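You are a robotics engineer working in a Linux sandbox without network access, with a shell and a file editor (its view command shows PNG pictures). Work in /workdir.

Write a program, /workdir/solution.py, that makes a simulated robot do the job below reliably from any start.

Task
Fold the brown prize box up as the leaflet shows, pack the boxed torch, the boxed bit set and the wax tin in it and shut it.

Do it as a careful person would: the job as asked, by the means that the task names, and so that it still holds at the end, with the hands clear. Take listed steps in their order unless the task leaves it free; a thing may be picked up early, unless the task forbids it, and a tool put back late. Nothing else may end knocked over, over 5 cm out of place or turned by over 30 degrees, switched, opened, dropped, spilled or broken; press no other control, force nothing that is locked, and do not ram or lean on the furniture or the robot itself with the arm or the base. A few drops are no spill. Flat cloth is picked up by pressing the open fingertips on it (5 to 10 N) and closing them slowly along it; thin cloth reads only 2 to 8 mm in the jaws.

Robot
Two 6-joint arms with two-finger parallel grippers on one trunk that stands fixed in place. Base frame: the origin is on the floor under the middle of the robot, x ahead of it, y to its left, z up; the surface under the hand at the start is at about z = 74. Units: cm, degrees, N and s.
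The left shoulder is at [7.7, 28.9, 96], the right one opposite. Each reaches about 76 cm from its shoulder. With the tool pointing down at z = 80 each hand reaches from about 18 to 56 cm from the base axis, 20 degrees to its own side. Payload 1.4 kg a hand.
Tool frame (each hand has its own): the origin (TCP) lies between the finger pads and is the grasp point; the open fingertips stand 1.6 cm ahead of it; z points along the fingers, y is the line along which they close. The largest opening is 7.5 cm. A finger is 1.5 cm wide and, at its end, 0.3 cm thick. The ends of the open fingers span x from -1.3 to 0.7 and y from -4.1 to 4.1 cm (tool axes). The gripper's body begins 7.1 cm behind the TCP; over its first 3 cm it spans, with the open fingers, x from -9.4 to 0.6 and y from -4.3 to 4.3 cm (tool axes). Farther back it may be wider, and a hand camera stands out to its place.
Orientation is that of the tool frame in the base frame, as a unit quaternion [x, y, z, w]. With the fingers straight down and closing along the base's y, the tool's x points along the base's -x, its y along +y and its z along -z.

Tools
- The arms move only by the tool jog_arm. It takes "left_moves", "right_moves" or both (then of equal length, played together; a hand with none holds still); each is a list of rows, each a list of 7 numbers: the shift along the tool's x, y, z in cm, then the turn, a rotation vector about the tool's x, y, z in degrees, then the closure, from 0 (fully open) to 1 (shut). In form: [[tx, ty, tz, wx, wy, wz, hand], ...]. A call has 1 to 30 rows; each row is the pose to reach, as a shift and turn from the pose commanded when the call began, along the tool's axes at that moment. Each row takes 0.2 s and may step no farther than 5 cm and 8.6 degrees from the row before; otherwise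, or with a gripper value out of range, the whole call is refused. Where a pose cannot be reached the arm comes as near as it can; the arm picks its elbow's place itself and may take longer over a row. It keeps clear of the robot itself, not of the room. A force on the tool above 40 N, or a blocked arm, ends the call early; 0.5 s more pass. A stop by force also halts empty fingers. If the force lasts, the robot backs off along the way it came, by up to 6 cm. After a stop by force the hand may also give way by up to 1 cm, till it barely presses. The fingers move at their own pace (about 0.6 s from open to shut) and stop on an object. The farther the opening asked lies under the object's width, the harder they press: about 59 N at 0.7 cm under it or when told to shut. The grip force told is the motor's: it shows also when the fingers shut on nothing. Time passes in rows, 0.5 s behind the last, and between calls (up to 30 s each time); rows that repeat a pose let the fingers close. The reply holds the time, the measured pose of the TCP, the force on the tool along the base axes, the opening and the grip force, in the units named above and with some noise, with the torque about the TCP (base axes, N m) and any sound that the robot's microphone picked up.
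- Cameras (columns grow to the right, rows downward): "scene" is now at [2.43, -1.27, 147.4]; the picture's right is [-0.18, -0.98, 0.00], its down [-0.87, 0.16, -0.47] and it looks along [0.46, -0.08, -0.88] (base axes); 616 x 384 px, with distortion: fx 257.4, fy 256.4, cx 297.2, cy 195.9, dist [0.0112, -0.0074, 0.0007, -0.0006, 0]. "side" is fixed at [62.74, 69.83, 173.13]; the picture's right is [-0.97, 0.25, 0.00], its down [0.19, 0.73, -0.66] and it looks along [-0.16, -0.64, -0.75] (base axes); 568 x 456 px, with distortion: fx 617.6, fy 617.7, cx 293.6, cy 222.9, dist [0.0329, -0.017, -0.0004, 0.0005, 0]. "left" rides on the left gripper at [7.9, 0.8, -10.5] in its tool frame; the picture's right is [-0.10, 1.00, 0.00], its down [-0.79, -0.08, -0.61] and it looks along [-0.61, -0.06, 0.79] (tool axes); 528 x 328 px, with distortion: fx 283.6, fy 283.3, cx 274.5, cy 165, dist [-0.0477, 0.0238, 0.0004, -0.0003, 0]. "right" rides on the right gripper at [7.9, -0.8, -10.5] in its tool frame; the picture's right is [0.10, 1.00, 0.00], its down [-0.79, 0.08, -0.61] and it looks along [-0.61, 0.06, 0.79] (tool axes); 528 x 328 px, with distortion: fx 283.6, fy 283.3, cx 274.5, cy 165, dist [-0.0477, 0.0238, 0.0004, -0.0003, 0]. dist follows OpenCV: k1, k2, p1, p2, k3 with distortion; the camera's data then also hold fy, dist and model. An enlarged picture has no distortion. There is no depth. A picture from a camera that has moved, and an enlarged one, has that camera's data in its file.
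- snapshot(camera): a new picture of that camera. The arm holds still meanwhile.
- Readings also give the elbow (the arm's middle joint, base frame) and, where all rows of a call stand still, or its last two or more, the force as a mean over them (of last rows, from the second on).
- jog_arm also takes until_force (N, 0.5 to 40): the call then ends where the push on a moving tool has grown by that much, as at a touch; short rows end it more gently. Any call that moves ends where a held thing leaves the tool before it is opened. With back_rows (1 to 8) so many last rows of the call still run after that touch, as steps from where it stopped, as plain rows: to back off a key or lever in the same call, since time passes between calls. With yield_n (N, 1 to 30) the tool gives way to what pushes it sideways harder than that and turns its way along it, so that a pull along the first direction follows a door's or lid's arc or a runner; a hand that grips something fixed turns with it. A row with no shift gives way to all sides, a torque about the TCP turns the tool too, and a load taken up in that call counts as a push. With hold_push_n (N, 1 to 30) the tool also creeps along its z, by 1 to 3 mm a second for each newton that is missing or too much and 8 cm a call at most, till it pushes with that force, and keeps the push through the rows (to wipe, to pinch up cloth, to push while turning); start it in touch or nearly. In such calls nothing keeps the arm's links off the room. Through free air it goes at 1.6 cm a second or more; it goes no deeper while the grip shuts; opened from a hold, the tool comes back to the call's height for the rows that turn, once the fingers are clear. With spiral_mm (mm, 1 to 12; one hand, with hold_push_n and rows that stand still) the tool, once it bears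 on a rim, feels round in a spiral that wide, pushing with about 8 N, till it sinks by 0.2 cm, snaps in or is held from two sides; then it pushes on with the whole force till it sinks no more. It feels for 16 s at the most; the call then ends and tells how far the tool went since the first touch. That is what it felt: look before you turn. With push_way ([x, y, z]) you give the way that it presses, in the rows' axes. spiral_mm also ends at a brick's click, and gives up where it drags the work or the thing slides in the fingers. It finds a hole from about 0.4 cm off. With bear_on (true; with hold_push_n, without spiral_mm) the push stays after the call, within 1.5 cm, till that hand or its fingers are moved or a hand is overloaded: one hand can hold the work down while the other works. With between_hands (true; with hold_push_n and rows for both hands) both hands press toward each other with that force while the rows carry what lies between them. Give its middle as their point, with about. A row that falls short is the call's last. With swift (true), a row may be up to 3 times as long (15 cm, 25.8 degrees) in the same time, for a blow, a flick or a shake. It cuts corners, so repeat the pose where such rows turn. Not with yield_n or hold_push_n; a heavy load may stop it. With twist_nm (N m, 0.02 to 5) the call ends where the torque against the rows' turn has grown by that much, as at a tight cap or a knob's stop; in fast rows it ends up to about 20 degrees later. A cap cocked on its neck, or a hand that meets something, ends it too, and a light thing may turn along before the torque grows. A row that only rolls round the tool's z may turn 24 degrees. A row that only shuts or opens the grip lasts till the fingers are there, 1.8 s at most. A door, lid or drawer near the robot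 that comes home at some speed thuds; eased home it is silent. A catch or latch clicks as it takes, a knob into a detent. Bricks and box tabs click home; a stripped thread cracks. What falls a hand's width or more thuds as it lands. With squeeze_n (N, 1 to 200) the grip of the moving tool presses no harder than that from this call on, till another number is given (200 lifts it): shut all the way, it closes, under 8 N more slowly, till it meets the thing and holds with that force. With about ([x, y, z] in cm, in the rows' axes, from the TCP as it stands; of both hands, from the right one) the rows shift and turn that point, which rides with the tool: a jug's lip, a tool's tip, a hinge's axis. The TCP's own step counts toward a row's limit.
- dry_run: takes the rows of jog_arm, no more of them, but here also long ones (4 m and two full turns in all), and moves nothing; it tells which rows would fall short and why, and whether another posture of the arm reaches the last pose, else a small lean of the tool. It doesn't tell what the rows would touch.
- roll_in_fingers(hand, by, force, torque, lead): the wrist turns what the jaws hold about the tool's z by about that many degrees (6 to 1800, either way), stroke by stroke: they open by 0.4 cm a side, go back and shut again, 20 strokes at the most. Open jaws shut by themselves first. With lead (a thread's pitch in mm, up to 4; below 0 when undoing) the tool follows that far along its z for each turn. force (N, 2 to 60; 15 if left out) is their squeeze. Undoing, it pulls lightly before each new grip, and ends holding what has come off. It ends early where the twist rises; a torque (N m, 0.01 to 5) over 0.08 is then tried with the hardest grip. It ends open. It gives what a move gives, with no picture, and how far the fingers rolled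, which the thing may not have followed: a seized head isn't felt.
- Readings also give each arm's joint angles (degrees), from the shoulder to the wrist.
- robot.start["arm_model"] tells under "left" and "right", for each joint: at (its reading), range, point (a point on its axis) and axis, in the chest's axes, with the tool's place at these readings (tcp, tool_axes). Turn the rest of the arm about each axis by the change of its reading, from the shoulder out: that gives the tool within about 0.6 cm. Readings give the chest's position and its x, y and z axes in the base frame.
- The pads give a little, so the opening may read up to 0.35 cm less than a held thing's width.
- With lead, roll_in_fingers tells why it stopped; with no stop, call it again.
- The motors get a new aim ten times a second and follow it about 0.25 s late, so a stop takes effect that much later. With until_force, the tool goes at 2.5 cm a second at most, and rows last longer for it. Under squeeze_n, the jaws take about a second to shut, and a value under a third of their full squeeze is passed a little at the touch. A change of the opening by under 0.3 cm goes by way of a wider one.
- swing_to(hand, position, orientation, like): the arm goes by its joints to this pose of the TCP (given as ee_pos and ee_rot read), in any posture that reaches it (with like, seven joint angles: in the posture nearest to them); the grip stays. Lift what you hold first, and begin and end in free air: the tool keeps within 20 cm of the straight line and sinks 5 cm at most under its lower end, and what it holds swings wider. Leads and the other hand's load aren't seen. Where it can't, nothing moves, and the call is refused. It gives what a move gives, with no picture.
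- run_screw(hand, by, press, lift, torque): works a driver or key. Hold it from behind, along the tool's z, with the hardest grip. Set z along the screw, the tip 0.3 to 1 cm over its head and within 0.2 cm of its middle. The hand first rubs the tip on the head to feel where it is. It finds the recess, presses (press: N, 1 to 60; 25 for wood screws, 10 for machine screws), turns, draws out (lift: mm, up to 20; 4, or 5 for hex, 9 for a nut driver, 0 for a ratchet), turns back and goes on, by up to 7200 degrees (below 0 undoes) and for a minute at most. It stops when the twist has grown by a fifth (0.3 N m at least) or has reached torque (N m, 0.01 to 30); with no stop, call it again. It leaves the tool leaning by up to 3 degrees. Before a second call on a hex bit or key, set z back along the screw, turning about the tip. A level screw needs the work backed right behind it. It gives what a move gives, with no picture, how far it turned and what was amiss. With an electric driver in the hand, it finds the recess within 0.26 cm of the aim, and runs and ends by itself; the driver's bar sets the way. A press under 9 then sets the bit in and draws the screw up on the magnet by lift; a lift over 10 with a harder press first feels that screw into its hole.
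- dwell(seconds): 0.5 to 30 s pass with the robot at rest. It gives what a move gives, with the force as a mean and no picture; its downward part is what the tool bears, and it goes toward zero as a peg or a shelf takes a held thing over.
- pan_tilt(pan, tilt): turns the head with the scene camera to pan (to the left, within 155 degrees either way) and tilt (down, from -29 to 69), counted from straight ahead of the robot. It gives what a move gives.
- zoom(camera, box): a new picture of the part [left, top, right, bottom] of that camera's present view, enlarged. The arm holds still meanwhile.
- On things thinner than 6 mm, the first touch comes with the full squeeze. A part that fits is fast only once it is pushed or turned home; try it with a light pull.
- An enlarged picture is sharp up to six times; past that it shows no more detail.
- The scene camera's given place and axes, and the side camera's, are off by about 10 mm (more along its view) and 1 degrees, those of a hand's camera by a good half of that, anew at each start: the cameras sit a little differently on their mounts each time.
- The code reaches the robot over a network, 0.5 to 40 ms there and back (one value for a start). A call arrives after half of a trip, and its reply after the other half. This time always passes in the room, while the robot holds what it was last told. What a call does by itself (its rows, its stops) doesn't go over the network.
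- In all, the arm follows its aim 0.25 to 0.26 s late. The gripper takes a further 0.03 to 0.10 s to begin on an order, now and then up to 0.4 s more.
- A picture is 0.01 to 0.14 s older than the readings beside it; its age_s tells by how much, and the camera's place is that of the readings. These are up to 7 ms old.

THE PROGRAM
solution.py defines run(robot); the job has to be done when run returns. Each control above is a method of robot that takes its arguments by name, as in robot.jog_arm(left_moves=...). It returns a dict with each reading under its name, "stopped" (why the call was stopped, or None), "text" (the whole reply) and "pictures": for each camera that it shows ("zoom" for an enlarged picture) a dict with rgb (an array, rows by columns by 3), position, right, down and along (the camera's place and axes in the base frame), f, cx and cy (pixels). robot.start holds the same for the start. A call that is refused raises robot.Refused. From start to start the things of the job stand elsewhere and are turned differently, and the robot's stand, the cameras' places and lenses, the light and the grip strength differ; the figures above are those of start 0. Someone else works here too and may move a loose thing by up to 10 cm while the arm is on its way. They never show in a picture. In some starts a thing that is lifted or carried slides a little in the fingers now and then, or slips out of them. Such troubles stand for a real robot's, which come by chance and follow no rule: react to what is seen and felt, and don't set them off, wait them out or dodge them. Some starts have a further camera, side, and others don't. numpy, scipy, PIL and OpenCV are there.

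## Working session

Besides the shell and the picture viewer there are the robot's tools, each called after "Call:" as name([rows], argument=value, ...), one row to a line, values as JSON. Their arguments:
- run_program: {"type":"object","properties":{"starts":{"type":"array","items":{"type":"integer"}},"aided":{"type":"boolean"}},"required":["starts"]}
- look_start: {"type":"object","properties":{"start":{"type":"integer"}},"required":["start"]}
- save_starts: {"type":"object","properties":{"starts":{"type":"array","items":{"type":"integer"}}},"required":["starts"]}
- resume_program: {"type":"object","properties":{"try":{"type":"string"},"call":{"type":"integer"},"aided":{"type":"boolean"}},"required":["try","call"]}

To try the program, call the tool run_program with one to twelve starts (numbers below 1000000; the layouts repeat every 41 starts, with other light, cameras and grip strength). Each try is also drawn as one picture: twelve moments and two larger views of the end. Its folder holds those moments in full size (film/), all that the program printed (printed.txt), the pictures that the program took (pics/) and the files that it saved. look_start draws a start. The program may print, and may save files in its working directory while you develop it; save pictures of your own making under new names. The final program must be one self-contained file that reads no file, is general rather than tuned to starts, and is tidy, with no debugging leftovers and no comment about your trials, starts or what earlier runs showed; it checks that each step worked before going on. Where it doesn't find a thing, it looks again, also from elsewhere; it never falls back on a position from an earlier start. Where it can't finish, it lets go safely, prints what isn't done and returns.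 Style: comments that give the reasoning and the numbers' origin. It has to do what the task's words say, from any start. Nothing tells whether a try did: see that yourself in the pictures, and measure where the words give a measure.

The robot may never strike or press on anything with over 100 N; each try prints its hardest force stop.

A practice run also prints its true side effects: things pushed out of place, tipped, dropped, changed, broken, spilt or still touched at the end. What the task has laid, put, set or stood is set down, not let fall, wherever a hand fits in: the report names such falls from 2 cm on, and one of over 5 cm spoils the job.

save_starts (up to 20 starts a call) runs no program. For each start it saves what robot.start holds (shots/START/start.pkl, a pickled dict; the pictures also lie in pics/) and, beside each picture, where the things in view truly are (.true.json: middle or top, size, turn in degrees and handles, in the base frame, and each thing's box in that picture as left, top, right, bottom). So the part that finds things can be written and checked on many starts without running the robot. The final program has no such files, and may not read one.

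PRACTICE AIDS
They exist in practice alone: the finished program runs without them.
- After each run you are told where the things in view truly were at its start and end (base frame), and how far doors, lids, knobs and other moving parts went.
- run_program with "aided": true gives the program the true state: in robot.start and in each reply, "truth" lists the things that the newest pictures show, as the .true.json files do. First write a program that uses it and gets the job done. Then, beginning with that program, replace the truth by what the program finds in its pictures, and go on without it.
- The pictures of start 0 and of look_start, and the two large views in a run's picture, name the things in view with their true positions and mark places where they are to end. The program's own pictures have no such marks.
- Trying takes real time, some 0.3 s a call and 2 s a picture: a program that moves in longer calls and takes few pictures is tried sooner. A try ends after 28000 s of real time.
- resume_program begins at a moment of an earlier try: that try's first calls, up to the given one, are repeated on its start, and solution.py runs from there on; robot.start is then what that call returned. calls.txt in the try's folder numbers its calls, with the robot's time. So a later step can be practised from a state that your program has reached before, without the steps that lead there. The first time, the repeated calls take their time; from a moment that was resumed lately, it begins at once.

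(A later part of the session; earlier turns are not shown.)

```bash
cd /workdir && cat src/35_track.py src/25_card.py
```

```text
# ------------------------------------------------------------------ matching models to pictures

# The edges that are cut across the flutes, where the corrugation shows: panel and corner numbers.
FLUTED = {name: [k for k, step in enumerate(np.diff(panel.flat @ panel.corners, axis=0)) if abs(step[1]) > 1.9]
          for name, panel in PANELS.items() if name.startswith(tuple(SIDES))}
SLABS = {name: np.vstack([panel.corners + V(0, 0, face * CARD / 2) for face in (-1, 1)]) for name, panel in PANELS.items()}


def silhouettes(project, card):
    """Each panel's corners, projected."""
    bodies = [card.frame[name] @ corners for name, corners in SLABS.items()]
    return dict(zip(SLABS, np.split(project(np.vstack(bodies)), np.cumsum([len(body) for body in bodies]))))


def disc(width):
    return cv2.getStructuringElement(cv2.MORPH_ELLIPSE, (int(width) | 1,) * 2)


def broad_area(mask, width, scale):
    """The area of those parts of a mask that are at least this wide (all in cm)."""
    return cv2.morphologyEx(mask.astype(np.uint8), cv2.MORPH_OPEN, disc(width * scale)).sum() / scale ** 2


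def filled(shape, bodies):
    """A mask of the convex hulls of these sets of pixels."""
    mask = np.zeros(shape, np.uint8)
    for uv in bodies:
        cv2.fillConvexPoly(mask, cv2.convexHull(np.round(16 * np.clip(uv, -5000, 5000)).astype(np.int32)), 1, shift=4)
    return mask


def evolve(score, x, spread, rounds=14):
    """Maximise a rough function: draw guesses round x, and draw the next ones like the best of those."""
    chance, shape, count = np.random.default_rng(0), np.diag(np.square(spread)), 12 + 3 * len(x)
    for _ in range(rounds):
        guesses = chance.multivariate_normal(x, shape, count)
        best = guesses[np.argsort([-score(guess) for guess in guesses])[:count // 4]]
        shape, x = 0.35 * shape + 0.5 * (best - x).T @ (best - x) / len(best), best.mean(0)
    return x


class BoxMatch:
    """Tells how well a state of the box explains a picture: its silhouette should cover what is
    brown and nothing grey, and its raised edges should lie where corrugation shows."""

    def __init__(self, view, place, table_edge):
        self.view, self.scale = view, view.scale(place)
        self.brown = view.card_evidence()
        beyond = view.project(table_edge @ V((0.3, -50, 0), (0.3, 50, 0), (-25, 50, 0), (-25, -50, 0)))
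        self.brown[filled(self.brown.shape, [beyond]) > 0] = 0           # the room's floor is as brown as the card
        light = np.log(view.smooth[..., 0] + 25)
        speckle = np.sqrt(np.maximum(cv2.cornerMinEigenVal(light, 5), 0))       # straight edges don't count
        grain = np.median(speckle[::4, ::4])
        self.flutes = np.clip((speckle - 2 * grain) / 0.12, 0, 1) * (cv2.blur(self.brown, (5, 5)) > 0)

    def misfit(self, card):
        """The area of bare table inside this state's silhouette, and of card just outside it."""
        mask = filled(self.brown.shape, silhouettes(self.view.project, card).values())
        wrong = np.where(mask, -self.brown, self.brown * cv2.dilate(mask, disc(3 * self.scale))) > 0.5
        return broad_area(wrong, 0.7, self.scale)

    def score(self, card):
        """In square centimetres of picture explained."""
        bodies = silhouettes(self.view.project, card)
        mask, lines = filled(self.brown.shape, bodies.values()), np.zeros(self.brown.shape, np.uint8)
        for name, starts in FLUTED.items():
            middle = np.round(16 * bodies[name].reshape(2, -1, 2).mean(0)).astype(np.int32)
            cv2.polylines(lines, [middle[k:k + 2] for k in starts], False, 1, shift=4)
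        return (np.vdot(self.brown, mask) / self.scale + 0.6 * np.vdot(self.flutes, lines)) / self.scale

    def best(self, guesses):
        """The state that fits best, sought from each of these guesses. It is likelier that a crease
        lies between the angles guessed for it than elsewhere; that matters for a flap whose
        silhouette is the same whether it leans to or from the camera."""
        names = list(PANELS)[1:]
        angles = V(*[[guess.angles[name] for name in names] for guess in guesses])
        low, high = angles.min(0), angles.max(0)
        loose = [name for name, span in zip(names, high - low) if span > 3]

        def score(card):
            folds = V(*[card.angles[name] for name in names])
            return self.score(card) - np.minimum(0.2 * abs(folds - np.clip(folds, low, high)), 8).sum()

        def scan(card, name, angles):
            return max((card.bent({name: angle}) for angle in [card.angles[name], *angles]), key=score)

        def polish(card, free, spread, rounds):
            def state(x):
                return Card(on_table(*x[:3]), {**card.angles, **dict(zip(free, abs(x[3:])))})
            start = V(*card.pose.p[:2], card.pose.yaw, *[card.angles[name] for name in free])
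            return state(evolve(lambda x: score(state(x)), start, spread * V(1, 1, 3, *[12] * len(free)), rounds))

        def rough(card):
            card = polish(card, loose, 1.0, 7)
            for name in loose:
                card = scan(card, name, range(0, 101, 6))
            return polish(card, loose, 0.4, 6)

        card = polish(max(map(rough, guesses), key=score), loose, 0.25, 10 + len(loose))
        for name in names:
            card = scan(card, name, [*range(0, 101, 10), *abs(card.angles[name] + V(-6, -3, 3, 6))])
        return polish(card, (), 0.06, 4)


MAP_CELL = 0.5
MAP_X, MAP_Y = np.arange(-5, 95, MAP_CELL), np.arange(-90, 70, MAP_CELL)


def search_box(view, card, turns):
    """How well the box, folded as it is, matches anywhere on the table (1 at best), and its rough
    pose there: its silhouette, with a margin of bare table, is slid and turned over a map of what is brown."""
    def onto_map(points):
        rays = points - view.pose.p
        return (points + rays * (TABLE - points[:, 2:]) / rays[:, 2:] - card.pose.p)[:, :2] / MAP_CELL + half

    uv = view.project(np.stack([*np.meshgrid(MAP_X, MAP_Y), np.full((len(MAP_Y), len(MAP_X)), TABLE)], -1))
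    evidence, half, best = sample(view.card_evidence(), uv) * view.holds(uv, 0), 70, (-1, None)
    for turn in turns:
        turned = Card(card.pose @ Pose(R=RZ(turn)), card.angles)
        shape = filled((2 * half + 1,) * 2, silhouettes(onto_map, turned).values())
        margin = cv2.dilate(shape, disc(9)) - shape
        match = cv2.filter2D(evidence, -1, 0.6 * shape / shape.sum() - 0.4 * margin / margin.sum())
        _, score, _, (column, row) = cv2.minMaxLoc(match)
        if score > best[0]:
            best = score, on_table(MAP_X[column], MAP_Y[row], turned.pose.yaw)
    return best


def search_item(view, item, card, near):
    """The item's pose, or None: its shape is fitted to each patch of its colour, and of
    those that fit well the one nearest to the place `near` is taken."""
    hue, vivid, light = np.moveaxis(cv2.cvtColor(view.smooth, cv2.COLOR_RGB2HSV), -1, 0)
    coloured = ((abs(wrap(hue - item.hue)) < 22) & (vivid > 0.35) & (light > 18)).astype(np.uint8)
    patches, _ = cv2.findContours(cv2.morphologyEx(coloured, cv2.MORPH_CLOSE, disc(0.6 * view.scale(near))),
                                  cv2.RETR_EXTERNAL, cv2.CHAIN_APPROX_SIMPLE)
    walls = filled(coloured.shape, [body for name, body in silhouettes(view.project, card).items() if card.angles[name] > 30])
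    body = np.vstack([item.rim + V(0, 0, item.size[2] / 2 - down) for down in (0, item.painted)])
    found = []
    for hull in (cv2.convexHull(patch)[:, 0] for patch in patches if cv2.contourArea(patch) > 30):
        centre, sides, yaw = cv2.minAreaRect(view.ground(hull, TABLE + item.size[2])[:, :2].astype(np.float32))
        if not 0.3 < np.prod(sides) / item.size[:2].prod() < 2.5:
            continue
        level = item.size[2] / 2 + CARD * (card.distance(V((*centre, TABLE)), ["floor"])[0] < CARD)
        low = np.maximum(hull.min(0) - np.ptp(hull, axis=0).max(), 0)
        window = tuple(map(slice, low[::-1], (hull.max(0) + np.ptp(hull, axis=0).max())[::-1]))
        seen = filled(coloured.shape, [hull])[window]
        bare = ((seen | walls[window]) == 0) & (light[window] > 25)     # behind a wall or in the dark it may go on

        def overlap(x):
            shape = filled(seen.shape, [view.project(on_table(*x) @ (body + V(0, 0, level))) - low])
            return np.count_nonzero(shape & seen) / np.count_nonzero(seen | shape & bare)

        x = evolve(overlap, V(*centre, yaw + 90 * (sides[0] < sides[1])), (0.7, 0.7, 12), 10)
        if overlap(x) > 0.6:
            found.append((overlap(x) - np.linalg.norm(x[:2] - near[:2]) / 100, on_table(*x).shifted(V(0, 0, level))))
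    return max(found, key=lambda pair: pair[0])[1] if found else None


def steps_across(view, frame, offsets, along):
    """How much brighter the table's level is just beyond each line x = offset of a frame than
    just before it, at these places along the line and in each colour. Thin dark lines don't count."""
    def brightest(reach):
        points = V(*product(offsets, along, [0]))[:, None] + np.outer(reach, V(1, 0, 0))
        return np.log(sample(view.smooth, view.project(frame @ points)).max(1) + 20)
    return (brightest((0.4, 0.8, 1.2)) - brightest((-0.4, -1.0, -1.6))).reshape(len(offsets), len(along), 3)


def search_leaflet(view, blank):
    """A frame at the left end of the foot of the white leaflet that stands behind the blank; x points into it."""
    offsets, along, best = np.arange(13, 32, 0.4), np.arange(-20, 45), (-1, None)
    for turn in range(-40, 41, 2):
        frame = blank @ Pose((0, -6, 0), RZ(turn))
        scores = np.percentile(steps_across(view, frame, offsets, along[5:36:2]).min(2), 30, axis=1)
        if scores.max() > best[0]:
            best = scores.max(), frame @ Pose((offsets[scores.argmax()], 0, 0))
    step, foot = best
    shows = steps_across(view, foot, (-0.8, 0, 0.8), along).min(2).max(0) > step / 2
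    return foot @ Pose((0, along[np.cumsum(shows - 0.5).argmax()] + 1, 0))


def search_table_edge(view, blank, leaflet):
    """A frame on the table's front edge, with x toward the blank: the nearest long line at which the
    blue-grey top begins."""
    offsets, along = np.arange(-5, -35, -0.4), np.arange(-30, 56, 2)
    frames = [on_table(*blank.p[:2], leaflet.yaw + turn) for turn in range(-10, 11)]
    scores = V(*[np.clip(steps_across(view, frame, offsets, along)[..., 2], -0.25, 0.25).mean(1) for frame in frames])
    turn, offset = np.unravel_index((scores * 0.97 ** -offsets).argmax(), scores.shape)
    return frames[turn] @ Pose((offsets[offset], 0, 0))


# ------------------------------------------------------------------ the box
# Box frame: origin on the table under the middle of the box's floor, y toward the front
# wall, x toward the side that lies farther from the robot. Sizes were measured on
# rectified pictures of the flat blank.

CARD = 0.3


class Panel:
    """A stiff piece of the blank. Its frame lies in the middle of its crease, with x toward
    the panel that it hangs on, y along the crease and z out of the box's inner face."""

    def __init__(self, parent, corners):
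        """`corners` go round the flat panel, from one end of its crease to the other."""
        corners = np.c_[corners, np.full(len(corners), CARD / 2)]
        along = corners[-1] - corners[0]
        self.parent = parent
        self.flat = Pose(corners[0] + along / 2, RZ(atan2(along[1], along[0]) + 90))
        if (self.flat.inv() @ corners)[:, 0].mean() > 0:
            self.flat, corners = self.flat @ Pose(R=RZ(180)), corners[::-1]
        self.corners = self.flat.inv() @ corners
        self.low, self.high = self.corners.min(0), self.corners.max(0)
        self.length = -np.interp(0, -self.corners[:, 1].round(3), self.corners[:, 0])


def whole(*half):
    return list(half) + [(-x, y) for x, y in half[::-1]]


PANELS = {
    "floor": Panel(None, whole((8.66, -7.66), (8.66, 7.67))),
    "front wall": Panel("floor", whole((8.8, 7.67), (8.8, 11.76))),
    "wall top": Panel("front wall", whole((8.46, 11.76), (8.4, 12.45))),
    "inner wall": Panel("wall top", whole((8.4, 12.45), (8.06, 16.21), (6.62, 16.21), (6.3, 16.51),
                                          (3.3, 16.51), (3.0, 16.21))),
    "back wall": Panel("floor", whole((8.66, -7.66), (8.66, -11.76))),
    "lid": Panel("back wall", whole((8.26, -11.76), (8.26, -26.12))),
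    "lid flap": Panel("lid", whole((7.68, -26.12), (6.5, -29.28)))}
SIDES = {"near": -1, "far": 1}
for _side, _sign in SIDES.items():
    for _name, _parent, _corners in [
            ("side", "floor", [(8.66, 7.33), (12.7, 7.33), (12.7, -7.33), (8.66, -7.33)]),
            ("front ear", _side + " side", [(9.02, 7.33), (9.02, 12.52), (11.52, 12.52), (12.51, 10.52), (12.51, 7.33)]),
            ("back ear", _side + " side", [(9.02, -7.33), (9.02, -12.18), (11.5, -12.18), (12.51, -10.22),
                                           (12.51, -7.33)]),
            ("wing", "lid", [(8.25, -12.38), (9.33, -12.82), (10.13, -13.62), (10.83, -14.73), (11.46, -16.05),
                             (11.46, -24.1), (8.25, -25.33)])]:
        PANELS[_side + " " + _name] = Panel(_parent, np.array(_corners) * (_sign, 1))
FRONT_CHAIN, BACK_CHAIN, WINGS = ("front wall", "wall top", "inner wall"), ("back wall", "lid"), ("near wing", "far wing")
ROLLED = dict.fromkeys([*FRONT_CHAIN, "near side", "far side", "near front ear", "far front ear"], 89.5)
SHUT = dict.fromkeys(list(PANELS)[1:], 90)


class Card:
    """Where the box lies and how far each crease is folded (0 is flat)."""

    def __init__(self, pose, angles=None):
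        self.pose, self.angles = pose, {**dict.fromkeys(PANELS, 0.0), **(angles or {})}
        self.crease, self.frame = {}, {}        # a panel's frame before and after its own fold
        carried = {None: pose}
        for name, panel in PANELS.items():
            self.crease[name] = carried[panel.parent] @ panel.flat
            self.frame[name] = self.crease[name] @ Pose(R=RY(self.angles[name]))
            carried[name] = self.frame[name] @ panel.flat.inv()

    def bent(self, angles):
        return Card(self.pose, {**self.angles, **angles})

    @property
    def rolled(self):
        return self.angles["wall top"] + self.angles["inner wall"] > 175 and self.angles["front wall"] > 85

    @property
    def lid_turn(self):
        """0 with the lid flat on the table, 180 with it shut."""
        return self.angles["back wall"] + self.angles["lid"]

    @property
    def corners(self):
        return np.vstack([self.frame[name] @ panel.corners for name, panel in PANELS.items()])

    def distance(self, points, names=PANELS):
        """From each point to the nearest of these panels."""
        nearest = np.full(len(points), 99.0)
        for name in names:
            local = (points - self.frame[name].p) @ self.frame[name].R
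            outside = local - np.clip(local, PANELS[name].low, PANELS[name].high)
            nearest = np.minimum(nearest, np.sqrt((outside ** 2).sum(1)) - CARD / 2)
        return nearest


# The part of the floor that the lid's wings and flap leave free.
ZONE = V(-7.3, -6.7), V(7.3, 5.3)


def zone_gap(points):
    return np.minimum(points[..., :2] - ZONE[0], ZONE[1] - points[..., :2]).min(-1)


class Item:
    """A thing to pack: its length, width and height, its hue in degrees, how far down from
    its top that colour goes, and the pose of its middle."""

    def __init__(self, name, size, hue, painted, pose=None):
        self.name, self.size, self.hue, self.painted, self.pose = name, V(*size), hue, painted, pose
        self.round, self.packed = size[0] == size[1], False
        ring = np.arange(0, 360, 22.5) if self.round else V(45, 135, 225, 315)
        self.rim = np.c_[cos(ring), sin(ring), 0 * ring] * self.size / (2 if self.round else np.sqrt(2))
        self.radius = np.linalg.norm(self.rim[0])

    def at(self, pose):
        return Item(self.name, self.size, self.hue, self.painted, pose)

    def distance(self, points):
        local = abs(self.pose.inv() @ points)
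        if self.round:
            local = np.c_[np.hypot(local[:, 0], local[:, 1]), 0 * local[:, 1], local[:, 2]]
        return np.linalg.norm(np.maximum(local - self.size / 2, 0), axis=1)


ITEMS = [Item("boxed torch", (9.8, 3.2, 2.6), 220, 2.6), Item("boxed bit set", (6.6, 4.2, 2.0), 352, 2.0),
         Item("wax tin", (4.7, 4.7, 2.0), 122, 0.8)]
```

```bash
cd /workdir && cat src/60_plan.py src/65_survey.py
```

```text
# ------------------------------------------------------------------ choosing how to reach

HOLD_FORCE = V(0, 0, -16)         # a crease resists with 3 to 5 N; this pins the box against that
TABLE_FRICTION = 0.7
SINK = 0.35             # a pressing hand aims this much too low, so that it has landed before it pushes
FLOOR_SPOTS = np.array([(x, y, CARD) for x in (-4.5, 0, 4.5) for y in (-4, 3)])


def finger_edges(opening):
    """Points on the outer edges of both fingers, about the fingertips."""
    back = np.arange(0, 7.7, 0.1)
    thick = opening / 2 + np.interp(back, (0, 3, 7.7), (0.15, 0.75, 2.4))
    return np.vstack([np.c_[x, side * thick, -back] for x in (0.55 + 0 * back, -0.55 - back) for side in (-1, 1)])


def lifted(pose):
    """A pose raised so that the lower corner of the fingertips comes where their middle was."""
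    return pose.shifted(V(0, 0, 0.55 * abs(pose.R[2, 0])))


def up(place, height):
    return stop(place[0].shifted(V(0, 0, height)), place[1])


def apart(a, b):
    """The least distance between two sets of balls."""
    return (cdist(a[:, :3], b[:, :3]) - a[:, 3:] - b[:, 3]).min()


def cart_gap(arm, q, opening):
    """How far a posture is from being refused for nearing the robot's cart (fitted to dry runs).
    The robot judges this without the calibration."""
    x, _, z, radius = arm_balls(arm, q, opening, 0 * arm.errors).T
    return (np.hypot(np.maximum(x - 15.4, 0), np.maximum(z - 83.6, 0)) - radius).min() - 2


def elbow_room(gap):
    """The score for arms that come this near each other."""
    return np.where(gap > ARM_GAP, (gap - ARM_GAP) / 3, -np.inf)


class NoRoom(Trouble):
    """The arms can't do a step where the box now lies."""


class Stroke:
    """One way for a hand to do something: its stops, the box's state at each, and a rating.
    The other hand is at work beside it for the first `shared` stops."""

    def __init__(self, hand, stops, cards, cost=0.0, detail=None, shared=None):
        self.hand, self.stops, self.cards, self.cost, self.detail = hand, stops, cards, cost, detail
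        self.shared = shared or len(stops)
        self.score, self.balls, self.joints, self.touched = 1 - cost, None, [], ()

    def add_cost(self, extra):
        self.cost, self.score = self.cost + extra, self.score - extra


def allowed(strokes, touched):
    """Let the fingers touch these things in these strokes."""
    for stroke in strokes:
        stroke.touched = touched
    return strokes


class Planner(Rig):
    """Chooses strokes that the arms can do, and ways to them."""

    def __init__(self, robot):
        super().__init__(robot)
        self.items, self._card = [], None
        self.leaflet, self.table_edge, self.wall, self.clutter = None, None, None, None
        self.chance = np.random.default_rng(0)
        self.variety = 0.0          # chance costs make a further try at a step differ from the last
        self.demand = 0             # rather than do with a lower score than this, the box is moved

    @property
    def card(self):
        """The state that the box is taken to be in. What is packed goes along with it."""
        return self._card

    @card.setter
    def card(self, card):
        for item in self.items:
            if item.packed:
                item.pose = card.pose @ self._card.pose.inv() @ item.pose
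        self._card = card

    def room_gap(self, balls):
        """The least distance of these balls to the robot's mounting plate, to the leaflet, which leans
        back by about 25 degrees, to the right-hand limit, and to low things left of the items."""
        (x, y, z), local = balls[:, :3].T, self.leaflet.inv() @ balls[:, :3]
        plate = np.hypot(np.maximum(x - 11.5, 0), np.maximum(z - 97, 0))
        leaflet = np.maximum(0.4 * local[:, 2] - local[:, 0], local[:, 1])
        clutter = np.maximum(self.clutter - y, z - TABLE - 4)
        return (np.min([plate, leaflet, y - self.wall, clutter], 0) - balls[:, 3]).min()

    def vary(self, strokes):
        for stroke, extra in zip(strokes, self.chance.uniform(0, self.variety, len(strokes))):
            stroke.add_cost(extra)

    def gaps(self, balls, card, touched=()):
        """From each ball to the nearest panel or item, other than those named."""
        gaps = card.distance(balls[:, :3], [name for name in PANELS if name not in touched])
        for item in self.items:
            if item.name not in touched:
                gaps = np.minimum(gaps, item.distance(balls[:, :3]))
        return gaps - balls[:, 3]

    def rate(self, stroke):
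        """Score a stroke: 1 less its cost if it has room everywhere. Only the fingers may come
        near the things that it names as touched."""
        arm, count = self.arms[stroke.hand], len(stroke.stops)
        stroke.score, joints, score, swept = -np.inf, [], 1.0, []
        for pose, _, push in stroke.stops:
            q = arm.joints_for(pose)
            score = min(score, (min(joint_margin(q), joint_margin(q + arm.strain(q, push))) - 2) / 6)
            if score < 0:
                return
            joints.append(q)
        wrist, widest = np.array(joints)[:, 3:], max(place[1] for place in stroke.stops)
        for k in np.unique(np.r_[1, stroke.shared - 1, np.linspace(0, count - 1, 7).astype(int),
                                 wrist.argmin(0), wrist.argmax(0)]):
            q, card, (_, opening, push) = joints[k], stroke.cards[k], stroke.stops[k]
            balls, strained = arm_balls(arm, q, opening), q + arm.strain(q, push)
            body = balls[FINGER_BALLS:]
            score = min(score, self.gaps(balls, card, stroke.touched).min() / 0.6, self.gaps(body, card).min() / 1.2,
                        (body[:, 2] - body[:, 3] - TABLE - 2).min() / 1.2, self.room_gap(balls) / 1.5,
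                        cart_gap(arm, strained, widest) / 0.5)
            if score < 0:
                return
            if k < stroke.shared:
                swept.append(balls)
                stroke.joints.append(strained)
        stroke.score, stroke.balls = score - stroke.cost, np.unique(np.vstack(swept), axis=0)

    def attitudes(self, hand, place):
        """Hand axes worth trying at a place, each with a small cost for leaning."""
        arm = self.arms[hand]
        bearing = atan2(*(arm.foot - place)[1::-1])
        leans = [(0, 0), *product((18, 36, 50), (-80, -40, 0, 40, 80))]
        for (lean, toward), facing in product(leans, range(-100, 101, 25)):
            R = RZ(bearing) @ tool(facing, lean, toward)
            if joint_margin(arm.joints_for(Pose(place, R))) > 4:
                yield R, lean / 300

    def holds(self, hand, cards, spots, force=HOLD_FORCE):
        """Ways to press shut fingers on one of these spots while the box goes through these states."""
        strokes = []
        for spot in spots:
            places = [card.pose @ spot - V(0, 0, SINK) for card in cards]
            if (self.table_edge.inv() @ V(*places))[:, 0].min() < 1.5:
                continue
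            drag = TABLE_FRICTION * unit(places[-1] - places[0])
            for R, cost in self.attitudes(hand, places[0] + V(0, 0, 6)):
                stops = [stop(lifted(Pose(place, R)), 0, force - force[2] * drag * (k > 0))
                         for k, place in enumerate(places)]
                strokes.append(Stroke(hand, [up(stops[0], 6), *stops, up(stops[-1], 6)],
                                      [cards[0], *cards, cards[0]], cost))
        touched = [name for name in PANELS if cards[0].distance(cards[0].pose @ spots, [name]).min() < 0.6]
        return allowed(strokes, touched)

    def refused(self, *strokes):
        """Those of these strokes, done one after the other, that the robot's own collision check would stop."""
        aims, rows = {stroke.hand: self.arms[stroke.hand].aim for stroke in strokes}, []
        for stroke in strokes:
            for q in [*np.linspace(aims[stroke.hand], stroke.joints[0], 4)[1:-1], *stroke.joints[:13]]:
                aims[stroke.hand] = q
                rows.append(dict(aims))
        stopped = self.dry_run(rows)
        return [stroke for stroke in strokes if stroke.hand in stopped]

    def best_alone(self, strokes):
        """The stroke with the best score. Rating only lowers a score, so few need to be rated."""
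        self.vary(strokes)
        while strokes and (stroke := max(strokes, key=lambda stroke: stroke.score)).score > self.demand:
            if stroke.balls is None:
                self.rate(stroke)
            elif self.refused(stroke):
                stroke.score = -np.inf
            else:
                self.noted((stroke.score, stroke))
                return stroke
        raise NoRoom("no hand can get there")

    def best_pair(self, strokes, holds):
        """The stroke and hold with the best score that have room beside each other."""
        self.vary(strokes + holds)
        standing = np.array([arm_balls(arm := self.arms[hold.hand], arm.joints_for(hold.stops[1][0]), 0) for hold in holds])
        hands = np.array([hold.hand for hold in holds])
        room = np.full((len(strokes), len(holds)), np.inf)
        while room.size:
            scores = np.minimum(np.add.outer(*([way.score for way in ways] for ways in (strokes, holds))) - 1, room)
            row, column = np.unravel_index(scores.argmax(), scores.shape)
            stroke, hold = strokes[row], holds[column]
            if scores.max() <= self.demand:
                break
            if stroke.balls is None:
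                self.rate(stroke)
            elif room[row, column] == np.inf:
                mates = standing[hands != stroke.hand, FINGER_BALLS - 3:]
                gaps = cdist(mates[..., :3].reshape(-1, 3), stroke.balls[:, :3]) - stroke.balls[:, 3]
                room[row] = -np.inf
                room[row, hands != stroke.hand] = elbow_room((gaps.min(1).reshape(mates.shape[:2]) - mates[..., 3]).min(1))
            elif hold.balls is None:
                self.rate(hold)
            elif (exact := elbow_room(apart(stroke.balls, hold.balls))) < scores.max():
                room[row, column] = exact
            elif refused := self.refused(hold, stroke):
                refused[0].score = -np.inf
            else:
                self.noted((scores.max(), stroke, hold))
                return stroke, hold
        raise NoRoom("the hands have no room to work together")

    def pin(self, *holds):
        self.run({hold.hand: self.line(hold.hand, [*[up(hold.stops[1], height) for height in (1.4, 0.7, 0.3, 0, 0)],
                                                   hold.stops[1]], 8) for hold in holds})

    def unpin(self, *holds):
        self.run({hold.hand: self.line(hold.hand, [up(hold.stops[-2], 0), hold.stops[-1]]) for hold in holds})

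    def route(self, hand, place, mate_joints):
        """A path through free air to a stop, round whatever is in the way."""
        arm = self.arms[hand]
        opening = max(place[1], arm.asked_opening)
        mate = arm_balls(self.arms[other(hand)], mate_joints, FULL_OPENING)

        def room(q):
            balls = arm_balls(arm, q, opening)
            return min(self.gaps(balls, self.card).min(), (balls[:, 2] - balls[:, 3]).min() - TABLE - 4,
                       self.room_gap(balls), cart_gap(arm, q, opening) + 1, apart(balls, mate) - ARM_GAP + 1,
                       joint_margin(q))

        start, end = arm.aim, arm.joints_for(place[0])
        needed = min(2.0, room(start) - 0.3, room(end) - 0.3)
        chance, vias = np.random.default_rng(0), []
        for attempt in range(300):
            path = self.through(hand, vias + [end], place[1])
            if all(room(q) > needed - attempt / 150 for q, *_ in path):
                return path
            shares = sorted(chance.uniform(0, 1, 1 + attempt % 2))
            pull = chance.uniform(0.1, min(1, 0.3 + attempt / 20), 6)
            vias = [(1 - pull) * (start + share * (end - start)) + pull * arm.parked for share in shares]
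        raise Trouble("there is no free way for the %s hand" % hand)

    def travel(self, places):
        """Bring hands to their stops, together if they keep clear of each other that way."""
        joints, paths = {hand: arm.q for hand, arm in self.arms.items()}, {}
        for hand, place in places.items():
            paths[hand] = self.route(hand, place, joints[other(hand)])
            joints[hand] = paths[hand][-1][0]
        if len(paths) == 2 and all(apart(*(arm_balls(self.arms[hand], *aims[hand][:2]) for hand in HANDS)) > ARM_GAP + 1
                                   for aims in in_step(paths)):
            return self.run(paths)
        for hand, path in paths.items():
            self.run({hand: path})

    def rest(self, *hands):
        self.travel({hand: stop(arm.tip_at(arm.parked), arm.asked_opening) for hand, arm in self.arms.items()
                     if hand in hands and abs(arm.aim - arm.parked).max() > 3})
        for hand in hands:
            self.arms[hand].trim = np.zeros(6)
            self.realign(hand)


# ------------------------------------------------------------------ looking

LOOK_MARGIN = 4


class Moved(Trouble):
    """Something no longer lies where it was seen."""


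class Ready(Exception):
    """Ends the rehearsal of a step: a way to do it has been found."""


class Survey(Planner):
    """Finds the things, calibrates the head camera and both arms on the flat blank, and keeps watch."""

    def __init__(self, robot):
        super().__init__(robot)
        self.pan = robot.start["head pan, tilt"][0]
        self.last_look, self.wary, self.rehearsing = None, True, False

    def face(self, pan):
        self.robot.pan_tilt(pan=float(pan), tilt=58)
        return self.head_view()

    def seek(self, what, search, *views):
        """Try `search` on these pictures, then with the head turned aside, then on the hands' pictures."""
        def pictures():
            yield from views
            yield from [self.face(self.pan + turn) for turn in (50, 25, -25, -50, 0)][::-1]
            yield from map(self.hand_view, HANDS)

        for view in pictures():
            if pose := search(view):
                return pose
        raise Trouble("the %s was not found" % what)

    def find_box(self, cards, turns):
        def search(view):
            score, pose = max((search_box(view, card, turns) for card in cards), key=lambda pair: pair[0])
            return pose if score > 0.5 else None
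        return self.seek("box", search, self.face(self.pan))

    def find_items(self, *views):
        for item in self.items:
            near = (item.pose or self.card.pose).p
            item.pose = self.seek(item.name, lambda view: search_item(view, item, self.card, near), *views)
            rim = item.pose @ item.rim
            item.packed = zone_gap(self.card.pose.inv() @ rim).min() > -0.8
            self.clutter = max(self.clutter, rim[:, 1].max() + 3.5)

    def survey(self):
        self.run({hand: self.through(hand, [arm.parked], FULL_OPENING) for hand, arm in self.arms.items()})
        blank = self.find_box([Card(on_table(40, 0, 0))], range(-180, 180, 4))
        self.pan = atan2(*blank.p[1::-1]) / 2
        self.face(self.pan)
        view = self.head_view(Card(blank).corners, 6)
        fix = view.locate(blank, (2, 2), (24, 12, 6, 3, 3))[0] @ view.pose.inv()
        # All is measured against the blank from here on. The search gave its turn only roughly.
        untwist = Pose(blank.p, RZ(-fix.yaw)) @ Pose(-blank.p)
        self.card, self.head_fix = Card(untwist @ blank), untwist @ fix
        wide = self.head_view()
        self.leaflet = search_leaflet(wide, self.card.pose)
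        self.table_edge = search_table_edge(wide, self.card.pose, self.leaflet)
        # Toward the right, only the room round the parked arm and the blank is known to be free.
        self.wall, self.clutter = min(-47, self.card.corners[:, 1].min() - 5), self.card.corners[:, 1].max()
        self.items = [item.at(None) for item in ITEMS]
        self.find_items(wide)
        for arm in self.arms.values():
            self.calibrate(arm)

    def calibration_tour(self, arm, count):
        """Postures over the blank that show it well and differ as much as possible."""
        lens, blank, options = self.lenses[arm.name], self.card.pose, []
        for a in self.chance.uniform(-1, 1, (4000, 6)):
            place = blank @ (V(0, -3, 13) + a[:3] * V(12, 20, 5))
            bearing = atan2(*(arm.foot - place)[1::-1])
            q = arm.joints_for(Pose(place, RZ(bearing) @ RX(40 * a[3]) @ tool(110 * a[4], 20 + 35 * a[5])))
            if joint_margin(q) < 8:
                continue
            uv = lens.project(blank @ BLANK_POINTS, arm.true_camera(q, arm.errors))
            seen = lens.holds(uv, 25) & (uv[:, 1] < 0.62 * lens.rgb.shape[0])        # the fingers fill the rest
            if min((abs(BLANK_NORMALS[seen, :2]) > 0.7).sum(0)) < 30:
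                continue
            balls = arm_balls(arm, q, FULL_OPENING)
            if min(self.room_gap(balls), cart_gap(arm, q, FULL_OPENING) + 4, (balls[:, 2] - balls[:, 3]).min() - TABLE) > 5.5:
                options.append(q)
        if len(options) < count:
            raise Trouble("the blank is out of the %s hand's reach" % arm.name)
        options = np.array(options)
        scaled = options / options.std(0)
        chosen = [np.linalg.norm(scaled - scaled.mean(0), axis=1).argmin()]
        while len(chosen) < count:
            chosen.append(cdist(scaled, scaled[chosen]).min(1).argmax())
        tour = [chosen.pop(0)]
        while chosen:
            tour.append(min(chosen, key=lambda k: abs(options[k] - options[tour[-1]]).max()))
            chosen.remove(tour[-1])
        return options[tour]

    def calibrate(self, arm):
        """Find the errors in the arm's readings from its camera's pictures of the blank."""
        def misfits(errors, shots):
            return [view.misfit(edges, arm.true_camera(q, errors)) for view, q, edges in shots]

        def fit(shots):
            arm.errors = ARM_SPREAD * robust_fit(lambda x: np.concatenate(misfits(x * ARM_SPREAD, shots)) / 6,
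                                                 arm.errors / ARM_SPREAD, 3)[0]

        for _ in range(3):
            arm.errors, before, shots = 0 * ARM_SPREAD, self.card, []
            for q in self.calibration_tour(arm, 12):
                path = self.route(arm.name, stop(arm.tip_at(q), FULL_OPENING), self.arms[other(arm.name)].q)
                self.play({arm.name: path + path[-1:] * 5})         # pictures lag the readings, so the arm must be at rest
                view = self.hand_view(arm.name)
                _, edges = view.locate(before.pose, (1.5, 4), (40, 30, 20, 12, 6, 3, 3))
                if len(edges[0]) > 50:
                    shots.append((view, arm.link_angles, edges))
                    fit(shots)
            self.note_cal(arm, shots, misfits(arm.errors, shots))
            shots = [shot for shot, off in zip(shots, misfits(arm.errors, shots)) if np.sqrt(np.mean(off ** 2)) < 3]
            self.observe(before)
            if len(shots) >= 8 and (before.pose.gap(self.card.pose) < V(0.4, 1.2)).all():
                return fit(shots)
        raise Trouble("the %s arm could not be calibrated" % arm.name)

    def match_box(self, guesses):
        """Fit the box to an enlarged picture and tell whether it fits well."""
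        points = np.vstack([guess.corners for guess in guesses])
        match = BoxMatch(self.head_view(points, LOOK_MARGIN), guesses[0].pose.p, self.table_edge)
        self.card, self.last_look = match.best(guesses), (points, match)
        self.note_fit(match.misfit(self.card))
        return match.misfit(self.card) < 12 and match.view.holds(match.view.project(self.card.corners)).all()

    def observe(self, *guesses):
        """Take the hands away and see how the box is folded and where everything lies."""
        self.rest(*HANDS)
        if not self.match_box(guesses):
            pose = self.find_box(guesses, range(-60, 61, 4))
            self.match_box([Card(pose, guess.angles) for guess in guesses])
        if self.card.angles["front wall"] > 78:         # it stands upright only when rolled, which hides the rest
            self.card = self.card.bent(ROLLED)
        if self.card.lid_turn < 80:
            self.find_items(self.last_look[1].view, self.head_view())

    def approach(self, places):
        """Bring hands to the start of a stroke, and make sure that nobody has moved the box meanwhile."""
        if self.rehearsing:
            raise Ready
        self.travel(places)
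        if self.wary:
            points, before = self.last_look
            view = self.head_view(points, LOOK_MARGIN)
            # Card on what was bare table tells. The hands' shadows are brownish too, but much fainter.
            card = (view.card_evidence() > 0.7) & (view.brown > 0.38 * before.view.smooth[..., 0])
            gained = broad_area(card & (before.brown < -0.7), 0.4, view.scale(self.card.pose.p))
            self.note_gain(gained)
            if gained > 2:
                raise Moved("the box has been moved")
```

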